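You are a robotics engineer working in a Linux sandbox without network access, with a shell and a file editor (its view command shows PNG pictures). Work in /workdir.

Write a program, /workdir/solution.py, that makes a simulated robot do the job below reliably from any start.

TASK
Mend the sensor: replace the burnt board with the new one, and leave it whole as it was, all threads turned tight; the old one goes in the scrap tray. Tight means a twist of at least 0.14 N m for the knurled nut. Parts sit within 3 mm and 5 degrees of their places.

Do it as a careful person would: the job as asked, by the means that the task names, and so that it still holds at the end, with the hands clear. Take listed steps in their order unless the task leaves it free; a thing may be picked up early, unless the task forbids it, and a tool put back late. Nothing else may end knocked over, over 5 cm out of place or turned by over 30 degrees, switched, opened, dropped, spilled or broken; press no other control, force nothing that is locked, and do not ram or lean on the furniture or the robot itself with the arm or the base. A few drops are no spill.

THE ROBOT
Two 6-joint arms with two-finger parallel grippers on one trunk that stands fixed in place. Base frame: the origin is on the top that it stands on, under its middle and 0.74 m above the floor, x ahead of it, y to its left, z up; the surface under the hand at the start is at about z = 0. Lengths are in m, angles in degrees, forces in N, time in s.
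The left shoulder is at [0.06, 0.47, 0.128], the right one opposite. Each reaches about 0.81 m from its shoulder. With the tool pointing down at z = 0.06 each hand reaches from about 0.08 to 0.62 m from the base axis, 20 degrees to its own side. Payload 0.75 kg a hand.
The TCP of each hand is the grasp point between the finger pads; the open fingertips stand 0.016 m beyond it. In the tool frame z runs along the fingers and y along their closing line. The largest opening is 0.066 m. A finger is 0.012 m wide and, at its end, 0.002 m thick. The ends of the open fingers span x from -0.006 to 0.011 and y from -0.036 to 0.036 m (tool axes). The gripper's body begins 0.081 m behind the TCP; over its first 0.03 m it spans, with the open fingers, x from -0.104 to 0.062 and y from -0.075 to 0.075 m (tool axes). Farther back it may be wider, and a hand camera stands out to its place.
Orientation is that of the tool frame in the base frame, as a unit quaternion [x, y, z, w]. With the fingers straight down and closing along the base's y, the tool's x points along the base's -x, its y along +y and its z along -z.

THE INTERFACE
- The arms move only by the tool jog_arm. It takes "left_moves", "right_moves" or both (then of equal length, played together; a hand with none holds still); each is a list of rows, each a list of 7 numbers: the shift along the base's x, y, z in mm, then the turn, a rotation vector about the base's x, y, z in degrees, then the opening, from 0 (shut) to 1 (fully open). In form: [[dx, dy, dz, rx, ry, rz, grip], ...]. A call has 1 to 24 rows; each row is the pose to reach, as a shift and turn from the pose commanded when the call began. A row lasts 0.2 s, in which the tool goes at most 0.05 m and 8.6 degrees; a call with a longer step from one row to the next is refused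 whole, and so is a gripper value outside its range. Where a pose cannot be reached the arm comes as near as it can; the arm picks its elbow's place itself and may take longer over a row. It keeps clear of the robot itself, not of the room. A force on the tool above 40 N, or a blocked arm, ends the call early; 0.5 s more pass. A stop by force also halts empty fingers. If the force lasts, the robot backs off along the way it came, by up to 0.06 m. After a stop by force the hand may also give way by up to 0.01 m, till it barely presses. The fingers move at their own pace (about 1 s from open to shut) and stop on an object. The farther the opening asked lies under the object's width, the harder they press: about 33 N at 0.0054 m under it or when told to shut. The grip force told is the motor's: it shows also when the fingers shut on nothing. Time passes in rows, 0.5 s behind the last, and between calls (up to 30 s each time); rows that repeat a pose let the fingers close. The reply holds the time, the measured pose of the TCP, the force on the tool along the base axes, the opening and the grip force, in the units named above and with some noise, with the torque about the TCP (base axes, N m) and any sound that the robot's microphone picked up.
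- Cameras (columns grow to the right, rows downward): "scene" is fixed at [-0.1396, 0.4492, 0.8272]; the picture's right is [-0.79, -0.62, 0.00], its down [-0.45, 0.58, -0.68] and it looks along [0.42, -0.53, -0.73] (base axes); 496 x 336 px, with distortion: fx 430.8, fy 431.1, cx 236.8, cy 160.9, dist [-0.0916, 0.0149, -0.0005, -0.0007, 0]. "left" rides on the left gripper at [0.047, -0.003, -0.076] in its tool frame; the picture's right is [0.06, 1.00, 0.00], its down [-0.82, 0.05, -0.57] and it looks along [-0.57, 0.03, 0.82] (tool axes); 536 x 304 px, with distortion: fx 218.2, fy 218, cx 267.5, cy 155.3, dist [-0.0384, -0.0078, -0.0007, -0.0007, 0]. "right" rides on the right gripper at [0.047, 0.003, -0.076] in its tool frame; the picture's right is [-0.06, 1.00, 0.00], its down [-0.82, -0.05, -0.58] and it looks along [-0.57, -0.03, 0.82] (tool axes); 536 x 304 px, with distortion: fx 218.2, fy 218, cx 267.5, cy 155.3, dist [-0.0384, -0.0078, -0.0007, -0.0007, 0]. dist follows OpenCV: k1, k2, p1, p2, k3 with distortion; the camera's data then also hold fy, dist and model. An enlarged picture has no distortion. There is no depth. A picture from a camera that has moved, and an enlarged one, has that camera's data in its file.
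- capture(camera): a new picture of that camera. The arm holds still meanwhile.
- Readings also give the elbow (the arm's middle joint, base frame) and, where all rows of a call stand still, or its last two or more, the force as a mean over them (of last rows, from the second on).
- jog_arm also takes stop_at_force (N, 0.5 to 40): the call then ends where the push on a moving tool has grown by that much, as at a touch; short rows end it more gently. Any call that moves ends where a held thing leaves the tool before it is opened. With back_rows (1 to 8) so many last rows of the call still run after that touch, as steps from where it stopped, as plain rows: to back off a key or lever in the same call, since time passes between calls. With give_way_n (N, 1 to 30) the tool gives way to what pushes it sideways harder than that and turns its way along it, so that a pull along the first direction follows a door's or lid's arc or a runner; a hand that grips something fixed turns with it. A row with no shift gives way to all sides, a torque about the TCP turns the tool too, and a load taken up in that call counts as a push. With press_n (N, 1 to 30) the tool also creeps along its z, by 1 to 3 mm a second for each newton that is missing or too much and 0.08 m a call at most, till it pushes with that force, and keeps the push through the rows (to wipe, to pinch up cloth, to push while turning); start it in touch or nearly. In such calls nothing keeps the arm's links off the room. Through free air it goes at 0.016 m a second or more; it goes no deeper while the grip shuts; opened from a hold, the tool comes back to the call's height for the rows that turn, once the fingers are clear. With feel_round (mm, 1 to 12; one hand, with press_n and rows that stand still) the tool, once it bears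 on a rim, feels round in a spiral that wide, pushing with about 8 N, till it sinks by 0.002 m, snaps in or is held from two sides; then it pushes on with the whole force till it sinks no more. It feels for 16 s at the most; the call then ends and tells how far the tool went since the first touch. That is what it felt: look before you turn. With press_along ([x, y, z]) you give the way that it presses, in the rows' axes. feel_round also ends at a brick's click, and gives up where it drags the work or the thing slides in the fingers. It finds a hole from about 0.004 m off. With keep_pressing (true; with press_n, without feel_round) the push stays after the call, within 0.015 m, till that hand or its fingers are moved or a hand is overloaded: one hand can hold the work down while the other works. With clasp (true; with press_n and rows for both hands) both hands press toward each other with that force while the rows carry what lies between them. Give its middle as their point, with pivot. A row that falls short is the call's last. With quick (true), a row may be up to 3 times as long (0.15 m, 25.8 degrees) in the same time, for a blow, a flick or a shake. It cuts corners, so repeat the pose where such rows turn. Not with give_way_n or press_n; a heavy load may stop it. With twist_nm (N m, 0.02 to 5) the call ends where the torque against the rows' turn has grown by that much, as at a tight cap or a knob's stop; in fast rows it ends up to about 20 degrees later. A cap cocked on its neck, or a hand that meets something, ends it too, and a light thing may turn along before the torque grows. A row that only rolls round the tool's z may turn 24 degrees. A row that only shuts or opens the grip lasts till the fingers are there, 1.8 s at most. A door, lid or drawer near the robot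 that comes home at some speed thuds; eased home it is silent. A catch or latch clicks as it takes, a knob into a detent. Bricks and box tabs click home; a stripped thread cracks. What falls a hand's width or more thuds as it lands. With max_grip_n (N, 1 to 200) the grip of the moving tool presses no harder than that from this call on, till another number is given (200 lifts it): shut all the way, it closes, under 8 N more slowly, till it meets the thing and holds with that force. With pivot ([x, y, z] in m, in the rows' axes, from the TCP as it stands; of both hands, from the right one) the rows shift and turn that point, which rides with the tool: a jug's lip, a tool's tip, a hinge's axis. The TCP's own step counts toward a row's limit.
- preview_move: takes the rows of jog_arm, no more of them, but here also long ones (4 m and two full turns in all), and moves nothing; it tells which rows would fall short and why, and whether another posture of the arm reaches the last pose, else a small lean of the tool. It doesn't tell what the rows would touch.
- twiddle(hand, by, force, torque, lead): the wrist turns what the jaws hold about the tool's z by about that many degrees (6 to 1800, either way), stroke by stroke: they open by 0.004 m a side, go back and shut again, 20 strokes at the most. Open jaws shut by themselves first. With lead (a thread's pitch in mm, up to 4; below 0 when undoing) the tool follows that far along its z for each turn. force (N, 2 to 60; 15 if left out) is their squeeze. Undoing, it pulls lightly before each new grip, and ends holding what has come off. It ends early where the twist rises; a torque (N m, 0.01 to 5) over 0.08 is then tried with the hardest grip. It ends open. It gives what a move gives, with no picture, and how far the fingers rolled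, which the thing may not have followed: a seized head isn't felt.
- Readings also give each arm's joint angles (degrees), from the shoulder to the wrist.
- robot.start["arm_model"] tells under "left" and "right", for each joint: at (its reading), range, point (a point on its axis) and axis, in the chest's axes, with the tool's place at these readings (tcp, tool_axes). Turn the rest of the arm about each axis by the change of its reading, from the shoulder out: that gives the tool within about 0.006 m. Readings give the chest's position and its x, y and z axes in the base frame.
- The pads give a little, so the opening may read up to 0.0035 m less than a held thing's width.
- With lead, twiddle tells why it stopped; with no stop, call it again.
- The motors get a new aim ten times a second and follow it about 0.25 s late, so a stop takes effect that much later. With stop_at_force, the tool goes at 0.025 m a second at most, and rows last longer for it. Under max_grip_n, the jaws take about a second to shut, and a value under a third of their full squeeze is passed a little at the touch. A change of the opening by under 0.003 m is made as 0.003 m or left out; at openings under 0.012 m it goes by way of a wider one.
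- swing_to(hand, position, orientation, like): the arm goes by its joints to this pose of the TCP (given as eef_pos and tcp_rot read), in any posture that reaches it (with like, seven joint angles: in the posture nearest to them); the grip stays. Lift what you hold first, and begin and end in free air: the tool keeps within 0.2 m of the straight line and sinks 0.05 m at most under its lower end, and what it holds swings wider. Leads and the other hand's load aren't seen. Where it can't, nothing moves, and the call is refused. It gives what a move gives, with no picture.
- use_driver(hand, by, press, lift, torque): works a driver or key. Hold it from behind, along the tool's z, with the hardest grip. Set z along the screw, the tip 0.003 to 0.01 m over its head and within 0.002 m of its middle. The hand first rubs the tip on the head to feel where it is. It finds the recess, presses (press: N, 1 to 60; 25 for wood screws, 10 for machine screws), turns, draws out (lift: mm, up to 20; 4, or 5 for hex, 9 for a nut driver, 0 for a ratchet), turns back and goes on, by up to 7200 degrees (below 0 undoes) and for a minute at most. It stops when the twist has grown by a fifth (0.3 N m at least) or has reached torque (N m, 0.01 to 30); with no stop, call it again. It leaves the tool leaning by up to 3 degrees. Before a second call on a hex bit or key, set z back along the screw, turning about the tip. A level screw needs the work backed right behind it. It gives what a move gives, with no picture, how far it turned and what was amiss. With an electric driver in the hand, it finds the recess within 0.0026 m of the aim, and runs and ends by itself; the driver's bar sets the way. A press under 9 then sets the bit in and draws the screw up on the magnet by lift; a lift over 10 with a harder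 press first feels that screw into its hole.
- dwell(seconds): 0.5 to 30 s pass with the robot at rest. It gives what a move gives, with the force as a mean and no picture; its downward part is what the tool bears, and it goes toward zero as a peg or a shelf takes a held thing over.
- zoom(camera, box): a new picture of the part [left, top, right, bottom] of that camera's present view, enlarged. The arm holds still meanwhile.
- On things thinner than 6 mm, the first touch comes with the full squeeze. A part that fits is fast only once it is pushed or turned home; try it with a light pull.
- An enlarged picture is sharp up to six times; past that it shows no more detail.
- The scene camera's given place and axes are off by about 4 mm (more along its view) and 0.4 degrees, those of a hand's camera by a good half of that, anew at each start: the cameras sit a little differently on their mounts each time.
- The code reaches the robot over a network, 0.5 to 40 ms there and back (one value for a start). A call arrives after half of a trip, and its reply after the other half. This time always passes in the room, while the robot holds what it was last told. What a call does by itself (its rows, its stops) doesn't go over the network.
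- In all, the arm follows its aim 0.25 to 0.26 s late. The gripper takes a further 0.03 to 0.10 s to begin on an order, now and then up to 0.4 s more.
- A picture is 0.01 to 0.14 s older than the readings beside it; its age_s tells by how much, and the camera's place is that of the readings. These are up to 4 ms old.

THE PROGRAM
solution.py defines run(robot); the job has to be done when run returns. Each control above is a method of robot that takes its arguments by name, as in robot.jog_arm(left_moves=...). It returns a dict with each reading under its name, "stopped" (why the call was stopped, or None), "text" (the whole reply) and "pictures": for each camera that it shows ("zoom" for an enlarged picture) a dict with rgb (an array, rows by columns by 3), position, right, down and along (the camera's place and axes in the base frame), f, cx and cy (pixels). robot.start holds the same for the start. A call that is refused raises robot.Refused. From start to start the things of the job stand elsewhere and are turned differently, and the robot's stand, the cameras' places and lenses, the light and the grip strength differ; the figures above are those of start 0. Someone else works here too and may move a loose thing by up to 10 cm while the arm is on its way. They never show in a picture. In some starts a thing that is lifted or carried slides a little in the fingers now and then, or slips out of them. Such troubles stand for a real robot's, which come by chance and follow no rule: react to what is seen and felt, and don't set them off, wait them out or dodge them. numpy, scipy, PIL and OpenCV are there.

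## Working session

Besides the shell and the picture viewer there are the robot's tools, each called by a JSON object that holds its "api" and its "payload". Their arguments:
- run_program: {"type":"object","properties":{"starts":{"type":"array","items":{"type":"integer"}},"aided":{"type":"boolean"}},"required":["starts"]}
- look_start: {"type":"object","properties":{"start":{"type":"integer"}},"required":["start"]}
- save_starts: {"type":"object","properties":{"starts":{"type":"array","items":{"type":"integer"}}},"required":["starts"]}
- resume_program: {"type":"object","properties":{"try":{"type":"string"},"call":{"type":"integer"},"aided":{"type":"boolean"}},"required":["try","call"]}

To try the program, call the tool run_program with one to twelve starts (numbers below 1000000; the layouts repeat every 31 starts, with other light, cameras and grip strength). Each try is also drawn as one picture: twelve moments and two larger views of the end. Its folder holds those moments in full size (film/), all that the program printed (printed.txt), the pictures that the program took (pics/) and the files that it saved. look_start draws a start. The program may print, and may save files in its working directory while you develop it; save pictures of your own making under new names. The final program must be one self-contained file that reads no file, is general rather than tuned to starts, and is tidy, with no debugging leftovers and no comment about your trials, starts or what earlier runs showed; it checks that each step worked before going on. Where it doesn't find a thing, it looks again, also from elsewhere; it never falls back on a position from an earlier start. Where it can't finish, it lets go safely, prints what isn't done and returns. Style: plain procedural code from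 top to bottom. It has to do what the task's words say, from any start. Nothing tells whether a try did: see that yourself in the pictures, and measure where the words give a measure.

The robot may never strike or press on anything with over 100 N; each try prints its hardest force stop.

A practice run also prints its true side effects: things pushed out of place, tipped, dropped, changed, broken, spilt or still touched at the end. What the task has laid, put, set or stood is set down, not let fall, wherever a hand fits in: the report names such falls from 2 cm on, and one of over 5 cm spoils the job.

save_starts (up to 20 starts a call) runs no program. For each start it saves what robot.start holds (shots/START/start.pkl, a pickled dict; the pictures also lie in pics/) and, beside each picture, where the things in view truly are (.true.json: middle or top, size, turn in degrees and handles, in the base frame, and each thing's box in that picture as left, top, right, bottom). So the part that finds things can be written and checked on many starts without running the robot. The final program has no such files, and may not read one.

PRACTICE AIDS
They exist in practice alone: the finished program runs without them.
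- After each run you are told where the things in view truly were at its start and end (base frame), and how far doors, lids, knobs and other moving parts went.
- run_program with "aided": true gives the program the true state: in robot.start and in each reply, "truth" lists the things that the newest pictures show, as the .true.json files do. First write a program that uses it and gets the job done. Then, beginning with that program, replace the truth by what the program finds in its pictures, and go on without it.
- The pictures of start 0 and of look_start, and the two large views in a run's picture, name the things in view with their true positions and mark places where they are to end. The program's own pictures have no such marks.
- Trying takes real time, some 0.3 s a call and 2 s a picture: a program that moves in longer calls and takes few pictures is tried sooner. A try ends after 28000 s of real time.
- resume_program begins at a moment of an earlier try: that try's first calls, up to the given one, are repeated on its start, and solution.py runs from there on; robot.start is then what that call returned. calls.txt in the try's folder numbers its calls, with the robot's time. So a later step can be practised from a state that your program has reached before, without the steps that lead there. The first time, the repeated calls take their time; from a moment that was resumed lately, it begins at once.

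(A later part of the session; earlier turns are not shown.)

```bash
cd /workdir; cat src/30_vision.py src/40_parts.py
```

```text
# ---------------------------------------------------------------- pictures

def given_camera(picture):
    return frame([picture["right"], picture["down"], picture["along"]], picture["position"])


def project(picture, points):
    """Pixels of points given in the camera's frame."""
    depth = np.maximum(points[..., 2], 1e-3)
    x, y = np.clip(points[..., 0] / depth, -1.6, 1.6), np.clip(points[..., 1] / depth, -1.2, 1.2)
    if picture.get("dist") is not None:
        k1, k2, p1, p2, k3 = picture["dist"]
        r = np.minimum(x * x + y * y, 2.8)
        s = 1 + r * (k1 + r * (k2 + r * k3))
        x, y = x * s + 2 * p1 * x * y + p2 * (r + 2 * x * x), y * s + p1 * (r + 2 * y * y) + 2 * p2 * x * y
    return np.stack([picture["cx"] + picture["f"] * x, picture["cy"] + picture.get("fy", picture["f"]) * y], -1)


def inside(picture, pixels, margin=0):
    rows, columns = picture["rgb"].shape[:2]
    u, v = pixels[..., 0], pixels[..., 1]
    return (u >= margin) & (u <= columns - 1 - margin) & (v >= margin) & (v <= rows - 1 - margin)


def sample(image, pixels):
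    pixels = pixels.astype(np.float32)
    return cv2.remap(image, pixels[..., 0], pixels[..., 1], cv2.INTER_LINEAR, borderMode=cv2.BORDER_REPLICATE)


def take(arm, points=None):
    """A picture by the hand's camera, enlarged about these points of the room if there are any."""
    robot, side = arm["robot"], arm["side"]
    if points is None:
        picture = dict(robot.capture(camera=side)["pictures"][side])
    else:
        whole = arm["lens"]
        rows, columns = whole["rgb"].shape[:2]
        pixels = project(whole, apply(inv(camera(arm)), points))
        low, high = pixels.min(0) - 8, pixels.max(0) + 8
        half = np.clip(max((high - low) / (columns, rows)), 1 / 6, 1) * np.array([columns, rows]) / 2
        middle = np.clip((low + high) / 2, half, (columns, rows) - half)
        box = [int(round(value)) for value in (*(middle - half), *(middle + half))]
        picture = dict(robot.zoom(camera=side, box=box)["pictures"]["zoom"])
    picture.update(pose=camera(arm), q=arm["q"], mount=arm["mount"], width=arm["width"], held=arm["held"],
                   table=arm["table"])
    return picture


def behind_hand(picture, points):
    """Which points (camera frame) are hidden by the fingers or by what they hold."""
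    if "mount" not in picture:
        return np.zeros(points.shape[:-1], bool)
    eye, points = picture["mount"][:3, 3], apply(picture["mount"], points)
    hidden = np.zeros(points.shape[:-1], bool)
    for back in np.r_[0:12:1.5, 12:62:3]:
        share = (TIP - back - eye[2]) / np.maximum(points[..., 2] - eye[2], 1e-3)
        x, y = (eye[k] + share * (points[..., k] - eye[k]) for k in (0, 1))
        out = abs(y) - picture["width"] / 2
        hidden |= ((share < 1) & (x < 9.8 + 0.21 * back) & (x > -2.8 - 0.13 * back) & (out > -0.7)
                   & (out < (2.5 + 0.47 * back if back < 32 else 80)))
    return hidden


def outline(a, b, r, step):
    """Points and outward normals round a rounded rectangle."""
    points, normals = [], []
    for k, corner in enumerate(((1, 1), (-1, 1), (-1, -1), (1, -1))):
        out = np.round([np.cos(k * np.pi / 2), np.sin(k * np.pi / 2)])
        across, along = (a, b - r) if k % 2 == 0 else (b, a - r)
        count = int(2 * along / step)
        for i in range(count):
            points.append(out * across + np.array([-out[1], out[0]]) * along * ((2 * i + 1) / count - 1))
            normals.append(out)
        count = int(round(r * np.pi / 2 / step))
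        for i in range(count):
            angle = (k + (i + 0.5) / count) * np.pi / 2
            normals.append(np.array([np.cos(angle), np.sin(angle)]))
            points.append(np.multiply(corner, (a - r, b - r)) + r * normals[-1])
    return np.array(points), np.array(normals)


def prism(a, b, r, low, high, x=0.0, holes=(), fillet=0.0, rims=(1, 0), solid=True):
    """An upright rounded block with holes (a, b, r, x); rims names its top (1) and bottom (0) edges."""
    loops = [(a - fillet, b - fillet, max(r - fillet, 0), 0, 1)] + [(*hole, -1) for hole in holes]
    points, normals, tops = [np.zeros((0, 3))], [np.zeros((0, 3))], [np.zeros(0, bool)]
    for la, lb, lr, lx, sign in loops:
        p, n = outline(la, lb, lr, min(1.6, la / 3.5))
        for top in rims:
            points.append(np.c_[p + (x + lx, 0), np.full(len(p), high - fillet if top else low + fillet)])
            normals.append(np.c_[sign * n, np.zeros(len(p))])
            tops.append(np.full(len(p), bool(top)))
    return dict(a=a, b=b, r=r, low=low, high=high, x=x, holes=holes, fillet=fillet, solid=solid,
                upright=a == b == r and len(rims) > 0,
                points=np.vstack(points), normals=np.vstack(normals), tops=np.concatenate(tops))


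def lifted(shape, dz, dx=0.0):
    return [dict(s, low=s["low"] + dz, high=s["high"] + dz, x=s["x"] + dx, points=s["points"] + (dx, 0, dz))
            for s in shape]


def behind(shape, points, eye):
    """Which points are hidden from the eye by the shape."""
    hidden, ray = np.zeros(len(points), bool), eye - points
    rise = np.where(abs(ray[:, 2]) < 1e-6, 1e-6, ray[:, 2])
    for s in (s for s in shape if s["solid"]):
        skin = 0.1 + 0.4 * s["fillet"]
        enter = np.clip((s["low"] + skin - points[:, 2]) / rise, 0, 1)
        leave = np.clip((s["high"] - skin - points[:, 2]) / rise, 0, 1)
        share = enter[:, None] + (leave - enter)[:, None] * np.linspace(0, 1, max(3, int(s["high"] - s["low"]) // 2))
        x, y = points[:, :1] + share * ray[:, :1] - s["x"], points[:, 1:2] + share * ray[:, 1:2]
        within = box_distance(x, y, s["a"], s["b"], s["r"]) < -skin
        for a, b, r, hx in s["holes"]:
            within &= box_distance(x - hx, y, a, b, r) > skin
        hidden |= within.any(1) & (leave != enter)
    return hidden


def edges(picture, T, shape):
    """Points and tangents of the edges that the picture shows of a shape at T (camera frame)."""
    eye = inv(T)[:3, 3]
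    points, tangents = [], []
    for s in shape:
        p, n = s["points"], s["normals"]
        along = np.cross((0, 0, 1.0), n)
        facing = ((eye - p) * n).sum(1) > 0
        if s["fillet"]:
            out = np.cross(along, eye - p)
            p = p + s["fillet"] * out / norm(out, axis=1)[:, None] * np.sign((out * n).sum(1))[:, None]
        keep = facing != s["tops"] if s["fillet"] else facing | s["tops"]
        points.append(p[keep])
        tangents.append(along[keep])
        away = eye[:2] - (s["x"], 0)
        if s["upright"] and norm(away) > 3 * s["r"]:
            z = np.arange(s["low"] + 1, s["high"] - 0.5, 1.6)
            for angle in np.arctan2(away[1], away[0]) + np.array([1, -1]) * np.arccos(s["r"] / norm(away)):
                points.append(np.c_[np.tile((s["x"] + s["r"] * np.cos(angle), s["r"] * np.sin(angle)), (len(z), 1)), z])
                tangents.append(np.tile((0, 0, 1.0), (len(z), 1)))
    points, tangents = np.vstack(points), np.vstack(tangents)
    seen = apply(T, points)
    keep = inside(picture, project(picture, seen), 3) & ~behind(shape, points, eye) & ~behind_hand(picture, seen)
    held = picture.get("held")
    if held and not picture.get("of_held"):
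        to_held = inv(held["grasp"]) @ picture["mount"]
        keep &= ~behind(held["cover"], apply(to_held, seen), to_held[:3, 3])
    return points[keep], tangents[keep]


def edge_maps(rgb, blur):
    """For twelve directions, how surely an edge of that direction runs through or near each pixel."""
    image = cv2.GaussianBlur(100 * np.log(rgb.astype(np.float32) + 25), (0, 0), 1.0)
    gx, gy = cv2.Sobel(image, cv2.CV_32F, 1, 0) / 8, cv2.Sobel(image, cv2.CV_32F, 0, 1) / 8
    xx, xy, yy = (gx * gx).sum(2), (gx * gy).sum(2), (gy * gy).sum(2)
    grain = max(0.4, float(np.sqrt(np.median(xx + yy))))
    disc = cv2.getStructuringElement(cv2.MORPH_ELLIPSE, (2 * int(blur / 2) + 1,) * 2)
    maps = []
    for angle in np.arange(12) * np.pi / 12:
        c, s = float(np.cos(angle)), float(np.sin(angle))
        power = np.maximum(c * c * xx + 2 * c * s * xy + s * s * yy, 0)
        sure = (power / (xx + yy + 1e-6)) ** 6 * np.clip((np.sqrt(power) / grain - 1.5) / 4, 0, 1)
        maps.append(cv2.GaussianBlur(cv2.dilate(sure, disc), (0, 0), blur / 2) if blur > 1 else sure)
    return np.array(maps)


def support(picture, poses, points, tangents, blur=1):
    """For each pose (camera frame), the share of the edge points that the picture bears out."""
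    cache = picture.setdefault("maps", {})
    if blur not in cache:
        cache[blur] = edge_maps(picture["rgb"], blur)
    maps, turns = cache[blur], poses[:, :3, :3].transpose(0, 2, 1).astype(np.float32)
    seen = points.astype(np.float32) @ turns + poses[:, None, :3, 3].astype(np.float32)
    pixels = project(picture, seen)
    way = project(picture, seen + 0.5 * tangents.astype(np.float32) @ turns) - pixels
    direction = np.round(np.arctan2(-way[..., 0], way[..., 1]) * 12 / np.pi).astype(int) % 12
    u = np.round(pixels[..., 0]).astype(int).clip(0, maps.shape[2] - 1)
    v = np.round(pixels[..., 1]).astype(int).clip(0, maps.shape[1] - 1)
    return np.where(inside(picture, pixels), maps[direction, v, u], 0.15).mean(1)


def varied(T, changes, middle):
    """T with each of the changes (shift, turn) made in its own axes, about the point middle."""
    steps = np.tile(np.eye(4), (len(changes), 1, 1))
    steps[:, :3, :3] = Rotation.from_rotvec(changes[:, 3:], degrees=True).as_matrix()
    steps[:, :3, 3] = changes[:, :3] + middle - steps[:, :3, :3] @ middle
    return T @ steps


def search(picture, T, edges_at, spread, middle, count=900):
    """The best of many poses round T, sought from coarse to fine."""
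    random = np.random.default_rng(0)
    changes = random.normal(size=(count, 6)) * spread
    changes[0] = 0
    reach = picture["f"] * (max(spread[:3]) + 0.5 * max(spread[3:])) / norm(apply(T, middle))
    best = T
    for blur in [b for b in (10, 6, 4) if b < 0.9 * reach] + [2, 1]:
        points, tangents = edges_at(best)
        if len(points) < 12:
            break
        thin = slice(None, None, max(1, len(points) // 160))
        for _ in range(2):
            scores = support(picture, varied(T, changes, middle), points[thin], tangents[thin], blur)
            elite = changes[np.argsort(-scores)[:count // 30]]
            best = varied(T, elite[:1], middle)[0]
            scatter = 0.3 * np.cov(elite.T) + np.diag((0.03 * spread) ** 2)
            changes = elite[random.integers(len(elite), size=count)]
            changes = changes + random.multivariate_normal(np.zeros(6), scatter, count)
            changes[0] = elite[0]
    return best


def refine(picture, T, edges_at, expected, spread, middle):
    """Moves T till its edges lie on the picture's. Also returns the information that they give."""
    image, steps = picture["rgb"].astype(np.float32), np.arange(-4.5, 4.6, 0.5)
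    information = np.zeros((6, 6))
    for _ in range(2):
        points, tangents = edges_at(T)
        if len(points) < 12:
            break
        pixels = project(picture, apply(T, points))
        way = project(picture, apply(T, points + 0.1 * tangents)) - pixels
        way /= norm(way, axis=1)[:, None] + 1e-9
        across = np.c_[way[:, 1], -way[:, 0]]
        line = pixels[:, None] + steps[None, :, None] * across[:, None]
        profile = sum(sample(image, line + k * way[:, None]) for k in (-1.5, -0.5, 0.5, 1.5)) / 4
        slope = 2 * norm(ndimage.gaussian_filter1d(profile, 1.3, axis=1, order=1), axis=2)
        left, peak, right = slope[:, 2:-4], slope[:, 3:-3], slope[:, 4:-2]
        place = steps[3:-3] + 0.25 * np.clip((left - right) / np.minimum(left - 2 * peak + right, -1e-6), -1, 1)
        worth = (((peak >= left) & (peak > right)) * np.clip((peak - 2.5) / 12, 0, 1)
                 * np.sqrt(peak / (peak.max(1, keepdims=True) + 1e-6)))
        for width in (1.5, 1.1, 0.8, 0.6, 0.6):
            tried = varied(T, np.vstack([np.zeros(6), 0.01 * np.eye(6)]), middle)
            shifts = np.array([((project(picture, apply(U, points)) - pixels) * across).sum(1) for U in tried])
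            J, misses = (shifts[1:] - shifts[0]).T / 0.01, place - shifts[0][:, None]
            weights = worth / (1 + (misses / width) ** 2) ** 2
            pick = np.arange(len(points)), weights.argmax(1)
            information = J.T @ (J * weights[pick][:, None])
            pull = gap(pose(middle), inv(T) @ expected @ pose(middle)) / spread ** 2
            change = np.linalg.solve(information + np.diag(spread ** -2.0), J.T @ (weights[pick] * misses[pick]) + pull)
            T = varied(T, change[None], middle)[0]
    return T, information


def match(picture, guess, shape, spread, edges_at=None):
    """Fits a shape near its guessed pose in the room: its pose, and how well the picture bears it out."""
    edges_at = edges_at or (lambda T: edges(picture, T, shape))
    middle = np.array([0, 0, max(s["high"] for s in shape) * 0.8 if shape else 0])
    expected, spread = inv(picture["pose"]) @ guess, np.array(spread, float)
    T, information = refine(picture, search(picture, expected, edges_at, spread, middle), edges_at,
                            expected, spread, middle)
    points, tangents = edges_at(T)
    score = support(picture, T[None], points, tangents)[0] if len(points) >= 12 else 0.0
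    return dict(pose=picture["pose"] @ T, score=float(score), seen=T, information=information, middle=middle,
                points=len(points))


# ---------------------------------------------------------------- the arm's own errors

def finger_edges(width):
    """The outline of both fingertips as the hand's camera sees it, in the tool's frame."""
    points, tangents = [], []
    for sign in (1, -1):
        for begin, end in (((8.0, 0, TIP), (-1.0, 0, TIP)), ((-1.6, 0, TIP - 1), (-3.8, 0, TIP - 18)),
                           ((8.8, 1.7, TIP - 1.5), (12.2, 9.3, TIP - 18))):
            begin, end = (np.multiply(np.add(p, (0, width / 2, 0)), (1, sign, 1)) for p in (begin, end))
            points.append(np.linspace(begin, end, 20))
            tangents.append(np.tile((end - begin) / norm(end - begin), (20, 1)))
    return np.vstack(points), np.vstack(tangents)


def find_mount(arm):
    """Corrects the camera's place on the hand by where it sees the open fingertips."""
    tips = [(x, y, z) for x in (-10, 10) for y in (-45, 45) for z in (TIP, -5)]
    picture = take(arm, apply(tool(arm), tips))
    found = match(picture, tool(arm), [], (2.5, 2.5, 2.5, 0.1, 0.1, 0.1), lambda T: finger_edges(arm["width"]))
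    if found["score"] > 0.6:
        arm["mount"] = inv(found["seen"])
    return found["score"] > 0.6


def calibrate(arm, picture, found):
    """Adds a view of the thing, which stands level on the table, and fits the joints' offsets to all views."""
    doubt = inv(found["information"] + 1e-4 * np.eye(6)) + np.diag(np.array([0.25, 0.25, 0.4, 0.15, 0.15, 0.1]) ** 2)
    views = arm["views"]
    views.append(dict(q=picture["q"], seen=found["seen"] @ pose(found["middle"]), weight=np.linalg.cholesky(inv(doubt)).T))

    def places(x):
        mount = arm["mount"] @ pose(turn=x[6:9])
        return [forward(arm, view["q"] + x[:6])[0] @ mount @ view["seen"] for view in views]

    def misfit(x):
        terms = [x[:6] / 3.0, x[6:9] / 0.15,
                 (forward(arm, views[0]["q"] + x[:6])[0] - forward(arm, views[0]["q"])[0])[:3, 3] / 6.0]
        for view, place in zip(views, places(x)):
            terms.append(view["weight"] @ gap(np.eye(4), inv(place) @ flat(x[9], x[10], found["middle"][2], x[11])))
        return np.concatenate(terms)

    begin = np.r_[arm["offset"], np.zeros(3)]
    latest = places(begin)[-1]
    best = least_squares(misfit, np.r_[begin, latest[:2, 3], yaw_of(latest)], loss="soft_l1", f_scale=1.5, max_nfev=25,
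                         x_scale="jac", ftol=1e-4)
    arm["offset"] = best.x[:6]
    return forward(arm, picture["q"] + arm["offset"])[0] @ arm["mount"] @ found["seen"]


# ---------------------------------------------------------------- the things of the job

STUD_X, STUD_TOP, BASE_TOP, NUT_SEAT, NUT_LOOSE, TRAY_FLOOR = 38.0, 82.0, 20.0, 67.0, 73.0, 4.0
HOLES = [(3.55, 3.55, 3.55, STUD_X), (3.55, 3.55, 3.55, -STUD_X)]


def kind(shape, colour, patches, **more):
    """colour: hue, its tolerance, and the ranges of saturation and brightness against the table, at the patches."""
    x, y, z = patches
    return dict(shape=shape, colour=colour, half=(shape[0]["a"], shape[0]["b"]), top=shape[0]["high"],
                patches=np.array([(i * u, j * y, z) for u in x for i in (1, -1) for j in (1, -1)], float), **more)


def plate(half, corner, thick, seat, depth, colour, opening=(), extra=()):
    """A part of the stack; depth is how far above its underside the fingertips take it."""
    return kind([prism(48, half, corner, 0, thick, holes=HOLES + list(opening)), *extra], colour,
                ((29, 42), 16, thick), seat=seat, x=0, depth=depth)


NUT = kind([prism(9.9, 9.9, 9.9, 2, 13, holes=[(3.2, 3.2, 3.2, 0)])], (175, 180, 0, 0.3, -1.4, 1), ((4.5,), 4.5, 13),
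           seat=NUT_LOOSE, depth=5)
KINDS = {
    "base": kind([prism(62, 42, 2, 4.5, BASE_TOP, fillet=2)], (175, 50, 0.05, 0.35, -1.5, -0.1), ((25, 55), 35, BASE_TOP)),
    "burnt board": plate(25, 1, 9, 20, 2.5, (315, 35, 0.15, 0.7, -1.5, 0.3)),
    "new board": plate(25, 1, 9, 20, 2.5, (233, 25, 0.22, 0.9, -1.5, 0.4)),
    "lamp frame": plate(22, 1, 14, 29, 5, (180, 180, 0, 0.2, -0.35, 1), [(22, 15, 0, 0)]),
    "window": plate(25, 1, 8, 43, 2, (188, 45, 0.07, 0.36, -0.5, 0.8)),
    "gel carrier": plate(22, 1, 8, 51, 2.5, (0, 25, 0.3, 1.5, -1.2, 0.6), extra=[prism(20, 13.5, 3, 8, 19, fillet=2, rims=())]),
    "bezel": plate(25, 4, 8, 59, 2, (185, 20, 0.4, 1.5, -1.8, 0.6), [(22, 15.2, 0, 0)]),
    "near nut": dict(NUT, x=STUD_X),
    "far nut": dict(NUT, x=-STUD_X),
    "scrap tray": kind([prism(75, 50, 8, 0, 25, holes=[(72, 47, 5, 0)], rims=(1,))], (30, 18, 0.35, 1.2, -1.6, 0.4),
                       ((25, 60), 36, 12)),
}
COVER = ["lamp frame", "window", "gel carrier", "bezel"]
NUTS = ["near nut", "far nut"]


def sensor_kind(on):
    """The base with these parts and nuts on it, each at its height."""
    shape, face = list(KINDS["base"]["shape"]), KINDS["base"]
    stack = sorted((name for name in on if name not in NUTS), key=on.get)
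    for name in stack:
        face = KINDS[name]
        blocks = lifted(face["shape"], face["seat"])
        if name != stack[-1]:
            blocks = [prism(s["a"], s["b"], s["r"], s["low"], s["high"], fillet=s["fillet"], rims=()) for s in blocks]
        shape += blocks
    for name in NUTS:
        x = KINDS[name]["x"]
        if name in on:
            shape += lifted(NUT["shape"], on[name], x)
        else:
            shape.append(prism(2.9, 2.9, 2.9, BASE_TOP, STUD_TOP - 1, x, rims=(1,)))
    seat = face.get("seat", 0)
    return dict(face, shape=shape, patches=face["patches"] + (0, 0, seat), top=face["top"] + seat, box=(62, 42, STUD_TOP))


def box_of(thing):
    return thing.get("box", (*thing["half"], thing["top"]))


def corners(T, thing, margin):
    a, b, top = box_of(thing)
    return apply(T, [(i * (a + margin), j * (b + margin), z) for i in (1, -1) for j in (1, -1) for z in (0, top)])


# ---------------------------------------------------------------- finding them in a picture

GRID = np.stack([*np.meshgrid(np.arange(0, 500, 5.0), np.arange(-480, 485, 5.0)), np.zeros((193, 100))], -1)


def table_in(picture):
    """Where the cells of GRID lie in the picture, and which of them it shows."""
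    seen = apply(inv(picture["pose"]), GRID)
    pixels = project(picture, seen)
    return pixels, inside(picture, pixels, 2) & (seen[..., 2] > 0) & (norm(seen, axis=-1) < 600) & ~behind_hand(picture, seen)


def overview(arm):
    """A whole picture; the table's colour in it becomes the measure for all other colours."""
    picture = take(arm)
    pixels, shown = table_in(picture)
    shown &= (GRID[..., 0] > 60) & (GRID[..., 0] < 400)
    if shown.sum() > 300:
        picture["table"] = arm["table"] = np.median(sample(picture["rgb"], pixels)[shown], 0)
    return picture


def colours(picture):
    """Hue, saturation and brightness of each pixel, against the table's colour."""
    if "colours" not in picture:
        change = np.log((cv2.blur(picture["rgb"], (3, 3)) + 8.0) / (picture["table"] + 8.0))
        u, v = change @ (1, 0, -1) / np.sqrt(2), change @ (1, -2, 1) / np.sqrt(6)
        picture["colours"] = np.dstack([np.degrees(np.arctan2(v, u)), np.hypot(u, v), change.mean(2)]).astype(np.float32)
    return picture["colours"]


def likeness(picture, poses, thing):
    """For each pose (camera frame), the share of the thing's patches that have its colour."""
    hue, tolerance, pale, rich, dark, bright = thing["colour"]
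    h, s, b = colours(picture).transpose(2, 0, 1)
    fits = (abs(wrap(h - hue)) <= tolerance) & (s >= pale) & (s <= rich) & (b >= dark) & (b <= bright)
    pixels = project(picture, thing["patches"] @ poses[:, :3, :3].transpose(0, 2, 1) + poses[:, None, :3, 3])
    u, v = np.round(pixels).astype(int).clip(0, (fits.shape[1] - 1, fits.shape[0] - 1)).transpose(2, 0, 1)
    return np.where(inside(picture, pixels), fits[v, u], 0.3).mean(1)


def recognise(picture, guess, thing, spread):
    """Fits the thing near the guess; the score is for both its edges and its colour."""
    spread = np.array(spread, float) * (1, 1, 1, 1, 1, 0.02 if thing["half"][0] == thing["half"][1] else 1)
    found = match(picture, guess, thing["shape"], spread)
    found["score"] *= min(1, likeness(picture, found["seen"][None], thing)[0] / 0.6)
    return found


def candidates(picture, thing, height=0.0):
    """Where in a whole picture the thing may stand at this height: (score, pose), the best first."""
    a, b = thing["half"]
    rim, normals = outline(a, b, a if a == b else 0, a / 4)
    points, tangents = np.c_[rim, np.full(len(rim), thing["top"])], np.c_[-normals[:, 1], normals[:, 0], 0 * rim[:, 0]]
    seen = apply(inv(picture["pose"]), GRID + (0, 0, height + thing["top"]))
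    cells = GRID[inside(picture, project(picture, seen)) & (seen[..., 2] > 0) & (norm(seen, axis=-1) < 560)]
    trials = []
    for yaw in range(0, 1 if a == b else 180, 10):
        places = np.tile(flat(0, 0, height, yaw), (len(cells), 1, 1))
        places[:, :2, 3] = cells[:, :2]
        poses = inv(picture["pose"]) @ places
        alike = likeness(picture, poses, thing)
        keep = alike > 0.45
        scores = support(picture, poses[keep], points, tangents, 4) * alike[keep]
        trials += [(scores[k], places[keep][k]) for k in np.argsort(-scores)[:40]]
    tried, results = [], []
    for score, place in sorted(trials, key=lambda trial: -trial[0]):
        if score > 0.25 and len(tried) < 4 and all(norm(gap(place, other)[:2]) > b for other in tried):
            tried.append(place)
            found = recognise(picture, place, thing, (4, 4, 5, 2.5, 2.5, 5))
            whole = len(edges(dict(picture, width=200), found["seen"], thing["shape"])[0]) + 1
            results.append((found["score"] * np.sqrt(found["points"] / whole) * (0.6 + 0.4 * score), levelled(found["pose"], height)))
    return sorted((result for result in results if result[0] > 0.3), key=lambda result: -result[0])


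def chart(job, picture):
    """Enters the bare table that a whole picture shows into the map, and what it sees there from straight above."""
    pixels, shown = table_in(picture)
    image = cv2.GaussianBlur(np.log(picture["rgb"].astype(np.float32) + 8), (0, 0), 1.2)
    uneven = cv2.morphologyEx(image, cv2.MORPH_GRADIENT, np.ones((3, 3))).max(2)
    _, saturation, brightness = sample(colours(picture), pixels).transpose(2, 0, 1)
    bare = shown & (saturation < 0.07) & (brightness > -0.7) & (sample(uneven, pixels) < 0.07)
    steep = norm(GRID[..., :2] - picture["pose"][:2, 3], axis=-1) < 0.9 * picture["pose"][2, 3]
    tips = project(picture, apply(inv(picture["mount"]), (10, 0, TIP)))
    job["bare"] = np.where(shown & steep & (pixels[..., 1] < tips[1] - 8), bare, job["bare"] | bare)
```

```bash
cd /workdir; cat src/50_moves.py
```

```text
# ---------------------------------------------------------------- getting about

CLEAR = 105.0  # fingertips at this height pass over the sensor, also with a load
REACH = 540.0  # from a shoulder, with the fingers down


def hand_at(P, x=0.0, y=0.0, z=0.0):
    """The tool's pose with its fingertips at this point of the frame P."""
    return P @ flat(x, y, z + TIP) @ DOWN


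def to_shoulder(arm, T):
    return arm["points"][0, :2] - T[:2, 3]


def reaches(arm, T):
    return norm(to_shoulder(arm, T)) <= REACH


def radial(arm, T):
    """The level frame at T whose x points to the arm's shoulder."""
    x, y = to_shoulder(arm, T)
    return flat(*T[:3, 3], np.degrees(np.arctan2(y, x)))


def facing(arm, T):
    """T or T turned by half a turn: the one that suits the wrist and keeps the gripper's body off the trunk."""
    def merit(U):
        return U[:3, 0] @ radial(arm, U)[:3, 0] + min(0, norm(apply(U, (-100, 0, 0))[:2]) - 85) / 15

    return max((T, T @ flat(0, 0, 0, 180)), key=merit)


def within_reach(arm, goal):
    """The goal, drawn toward the shoulder and turned a little if need be."""
    for back in range(0, 200, 10):
        for turn in (0, 20, -20):
            T = pose(back * radial(arm, goal)[:3, 0]) @ goal @ flat(0, 0, 0, turn)
            if joints_for(arm, T) is not None:
                return T
    raise Trouble("a place is out of the %s arm's reach" % arm["side"])


def travel(arm, goal, opening=None):
    """Goes to the goal; unless that is close by, at a height that clears everything."""
    here = tool(arm)
    way = gap(here, goal)
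    stations = [(goal, opening)]
    if norm(way[:2]) > 45 or abs(way[5]) > 15:
        stations = [(within_reach(arm, raised(T, CLEAR + TIP - T[2, 3])), fingers)
                    for T, fingers in ((here, None), (goal, opening)) if T[2, 3] < CLEAR + TIP - 6] + stations
    for station, fingers in stations:
        if go(arm, station, opening=fingers):
            raise Trouble("the %s arm was stopped on its way" % arm["side"])


def rest(arm):
    if not arm["resting"]:
        travel(arm, with_wrist(arm, hand_at(flat(300, 1.02 * arm["points"][0, 1]), z=265), 0), OPENING)
        arm["resting"] = True


def use(job, arm):
    """Makes this the working arm, with the other one out of its way."""
    for other in job["arms"]:
        if other is not arm:
            rest(other)
    arm["resting"] = False
    job["arm"] = arm
    return arm


def arm_for(job, *names):
    """The arm that reaches the first of these things and, if one does, the others too."""
    def cost(arm):
        far = [norm(to_shoulder(arm, job["places"][name])) for name in names if name in job["places"]]
        return max(far[0], REACH), max(far) > REACH, max(far) - 40 * (arm is job["arm"])

    return use(job, min(job["arms"], key=cost))


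# ---------------------------------------------------------------- looking

def forms(job, name):
    """What the thing may look like: the sensor with and without the part that is in doubt."""
    if name != "sensor":
        return [KINDS[name]]
    doubt = job["doubt"]
    return [sensor_kind(job["on"])] + ([sensor_kind({**job["on"], doubt: KINDS[doubt]["seat"]})] if doubt else [])


def seat_of(job, name):
    """The pose of a part or nut on the sensor."""
    return job["places"]["sensor"] @ flat(KINDS[name]["x"], 0, job["on"].get(name, KINDS[name]["seat"]))


def in_tray(job, P):
    return np.all(abs(apply(inv(job["places"]["scrap tray"]), P[:3, 3])[:2]) < (40, 28))


def ground(job, name, P):
    """The height of what the thing stands on at P."""
    return TRAY_FLOOR if name != "scrap tray" and in_tray(job, P) else 0.0


def look_round(arm, x, y):
    """Whole pictures to all sides from high above this place."""
    station = within_reach(arm, hand_at(radial(arm, flat(np.clip(x, 220, 330), y)), z=255))
    travel(arm, with_wrist(arm, station, -135), OPENING)
    pictures = []
    for turn in (0, 90, 90, 90):
        roll(arm, turn, OPENING)
        arm["aligned"] = arm["aligned"] or find_mount(arm)
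        pictures.append(overview(arm))
    return pictures


def best_places(job, name, pictures):
    """The likeliest places of the thing in these pictures."""
    found = [c for picture in pictures for form in forms(job, name) for c in candidates(picture, form)]
    places = []
    for score, P in sorted(found, key=lambda c: -c[0]):
        if score > 0.44 and P[0, 3] < 450 and all(norm(gap(P, other)[:2]) > 45 for other in places):
            turned = abs(wrap(yaw_of(P) - yaw_of(job["places"].get(name, P)))) > 90
            places.append(P @ flat(0, 0, 0, 180 * turned))
    return places[:3]


def note_places(job, names, pictures):
    for name in names:
        for P in best_places(job, name, pictures["left"] + pictures["right"])[:1]:
            job["places"][name] = P


def survey(job, names, x=230, y=190):
    """Looks round with both hands and notes where the named things seem to be. Returns the pictures by side."""
    pictures = {arm["side"]: look_round(use(job, arm), x, y * np.sign(arm["points"][0, 1])) for arm in job["arms"]}
    note_places(job, names, pictures)
    return pictures


def examine(job, arm, name, P, spread):
    """An enlarged picture of the thing near P, and the best fit of it."""
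    shapes = forms(job, name)
    picture = take(arm, corners(P, shapes[0], 6 + 2 * spread[0]))
    return picture, max((recognise(picture, P, form, spread) for form in shapes), key=lambda found: found["score"])


def confirm(job, arm, name, P, close):
    """Looks at the thing from above, then from close by. Returns its pose and the last picture, or None."""
    thing, floor, rough = forms(job, name)[0], ground(job, name, P), not arm["views"]
    P, top = levelled(P, floor), box_of(thing)[2]
    views = [(32, max(top + 50, 110), (7, 7, 7, 3, 3, 3) if rough else (6, 6, 2.5, 1.2, 1.2, 4)),
             (20, max(top + 14, 50), (1.5, 1.5, 1.5, 0.8, 0.8, 1))]
    for back, height, spread in views[:1 + close]:
        frame_ = radial(arm, P) if name in NUTS else facing(arm, P)
        travel(arm, within_reach(arm, hand_at(frame_, back, 0, height)), OPENING)
        picture, found = examine(job, arm, name, P, spread)
        if (found["score"] < 0.5 or tilt_of(found["pose"]) > (11 if rough else 5)
                or abs(found["pose"][2, 3] - floor) > (25 if rough else 6)):
            return None
        P = levelled(found["pose"] @ pose(found["middle"])) @ pose(-found["middle"])
    return P, picture


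def settle_doubt(job, picture):
    """Tells from a picture of the sensor whether the part in doubt is on it, and how high."""
    name, seat = job["doubt"], seat_of(job, job["doubt"])
    nut = name in NUTS
    found = recognise(picture, raised(seat, -3 * nut), KINDS[name], (0.5, 0.5, 3 if nut else 1.5, 1, 1, 1))
    miss = gap(seat, found["pose"])
    if found["score"] > 0.5 and norm(miss[:2]) < 2.5 and -3 - 6 * nut < miss[2] < 3:
        job["on"][name] = KINDS[name]["seat"] + nut * miss[2]
    job["doubt"] = None


def locate(job, arm, name, close=True):
    """Finds the thing afresh: where it was, then round about, then from everywhere. The hand stays above it."""
    last = job["places"][name]
    for stage in range(3):
        if stage == 0:
            guesses = [last]
        elif stage == 1:
            travel(arm, within_reach(arm, hand_at(radial(arm, last), 70, 0, 200)), OPENING)
            guesses = best_places(job, name, [overview(arm)])
        else:
            guesses = best_places(job, name, look_round(arm, *last[:2, 3]))
        for guess in guesses:
            if norm(to_shoulder(arm, guess)) > REACH + 25:
                continue
            result = confirm(job, arm, name, guess, close)
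            if result:
                job["places"][name], job["seen by"][name] = result[0], arm["side"]
                if name == "sensor" and job["doubt"]:
                    settle_doubt(job, result[1])
                return job["places"][name]
    survey(job, [name])
    raise Trouble("the %s is not where it was" % name)


def learn_arm(job, arm, name):
    """Finds the offsets of the arm's joints from several views of one thing."""
    P = locate(job, arm, name, close=False)
    low = 0.7 * (STUD_TOP - box_of(forms(job, name)[0])[2])
    spread = (5, 5, 7, 3, 3, 3)
    for turn, lean, back, height in ((0, 0, 35, 125), (0, 0, 45, 185), (40, 0, 45, 135), (-40, 0, 45, 135),
                                     (0, -20, 25, 135), (0, 0, 25, 108)):
        view = facing(arm, P) @ flat(0, 0, 0, turn) @ flat(back, 0, height - low + TIP) @ pose(turn=(0, lean, 0)) @ DOWN
        go(arm, within_reach(arm, view))
        picture, found = examine(job, arm, name, P, spread)
        if found["score"] > 0.5:
            P, spread = levelled(calibrate(arm, picture, found), 0), (3, 3, 3, 1.5, 1.5, 1.5)
    if len(arm["views"]) < 4:
        arm["views"], arm["offset"] = [], np.zeros(6)
        raise Trouble("the %s arm could not get its bearings" % arm["side"])
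    job["places"][name], job["seen by"][name] = P, None


def glance(job, arm, name):
    """Past the held thing, makes sure that the sensor or the tray still stands where it was seen."""
    P = job["places"][name]
    views = [hand_at(facing(arm, P), 55, y, CLEAR) for y in (85, -85)]
    travel(arm, within_reach(arm, min(views, key=lambda T: abs(T[0, 3] - 240))))
    found = examine(job, arm, name, P, (3, 3, 1.5, 1, 1, 2))[1]
    if found["score"] < 0.4 or norm(gap(P, found["pose"])[:2]) > 6:
        raise Trouble("the %s no longer stands where it did" % name)


def free_spot(job, arms, name):
    """A place for the thing on bare table, near the sensor, that these arms can reach."""
    taken = np.full(GRID.shape[:2], 999.0)
    for other, P in job["places"].items():
        if other != name and other not in job["on"]:
            local = apply(inv(P), GRID)
            half = (72, 52) if other == "sensor" else KINDS.get(other, KINDS["new board"])["half"]
            taken = np.minimum(taken, box_distance(local[..., 0], local[..., 1], *half))
    blots = ndimage.label(~job["bare"], np.ones((3, 3)))[0]
    strange = ((blots > 0) & (np.bincount(blots.ravel())[blots] > 6) & (taken > 20)) | (norm(GRID, axis=-1) < 60)
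    open_ = 5 * ndimage.distance_transform_edt(~np.pad(strange, 1, constant_values=True))[1:-1, 1:-1]
    regions = ndimage.label(open_ > 22)[0]
    open_ = open_ * (regions == np.bincount(regions[regions > 0]).argmax())
    room = np.minimum(open_, taken)

    def at(values, points):
        return ndimage.map_coordinates(values, ((points - GRID[0, 0, :2]) / 5).T[::-1], order=1)

    cells = GRID[::2, ::2, :2].reshape(-1, 2)
    for arm in arms:
        far = norm(cells - arm["points"][0, :2], axis=1)
        cells = cells[(far > 230) & (far < REACH - (8 if len(arms) > 1 else 30)) & (cells[:, 0] >= 90)]
    toward = arms[0]["points"][0, :2] - cells
    length, width = (0, 42) if name in NUTS else (27, 52)
    best = (np.inf, None)
    for turn in range(-60, 61, 15):
        yaws = np.arctan2(toward[:, 1], toward[:, 0]) + np.radians(turn)
        along = np.c_[np.cos(yaws), np.sin(yaws)]
        lack = np.maximum(width - np.min([at(room, cells + k * length * along) for k in (-1, 0, 1)], 0), 0)
        for x, y, need in [(0, 50, 30), (0, -50, 30), (-55, 0, 62), (55, 0, 55)][:2 + len(arms)]:  # the gripper's body
            lack = np.maximum(lack, 0.7 * (need - at(open_, cells + x * along + y * along[:, ::-1] * (-1, 1))))
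        cost = norm(cells - job["places"]["sensor"][:2, 3], axis=1) + 0.7 * abs(turn) + 25 * lack
        k = cost.argmin()
        if cost[k] < best[0] and lack[k] < 18:
            best = (cost[k], flat(*cells[k], 0, np.degrees(yaws[k])))
    if best[1] is None:
        raise Trouble("there is no room on the table for the %s" % name)
    return best[1]
```

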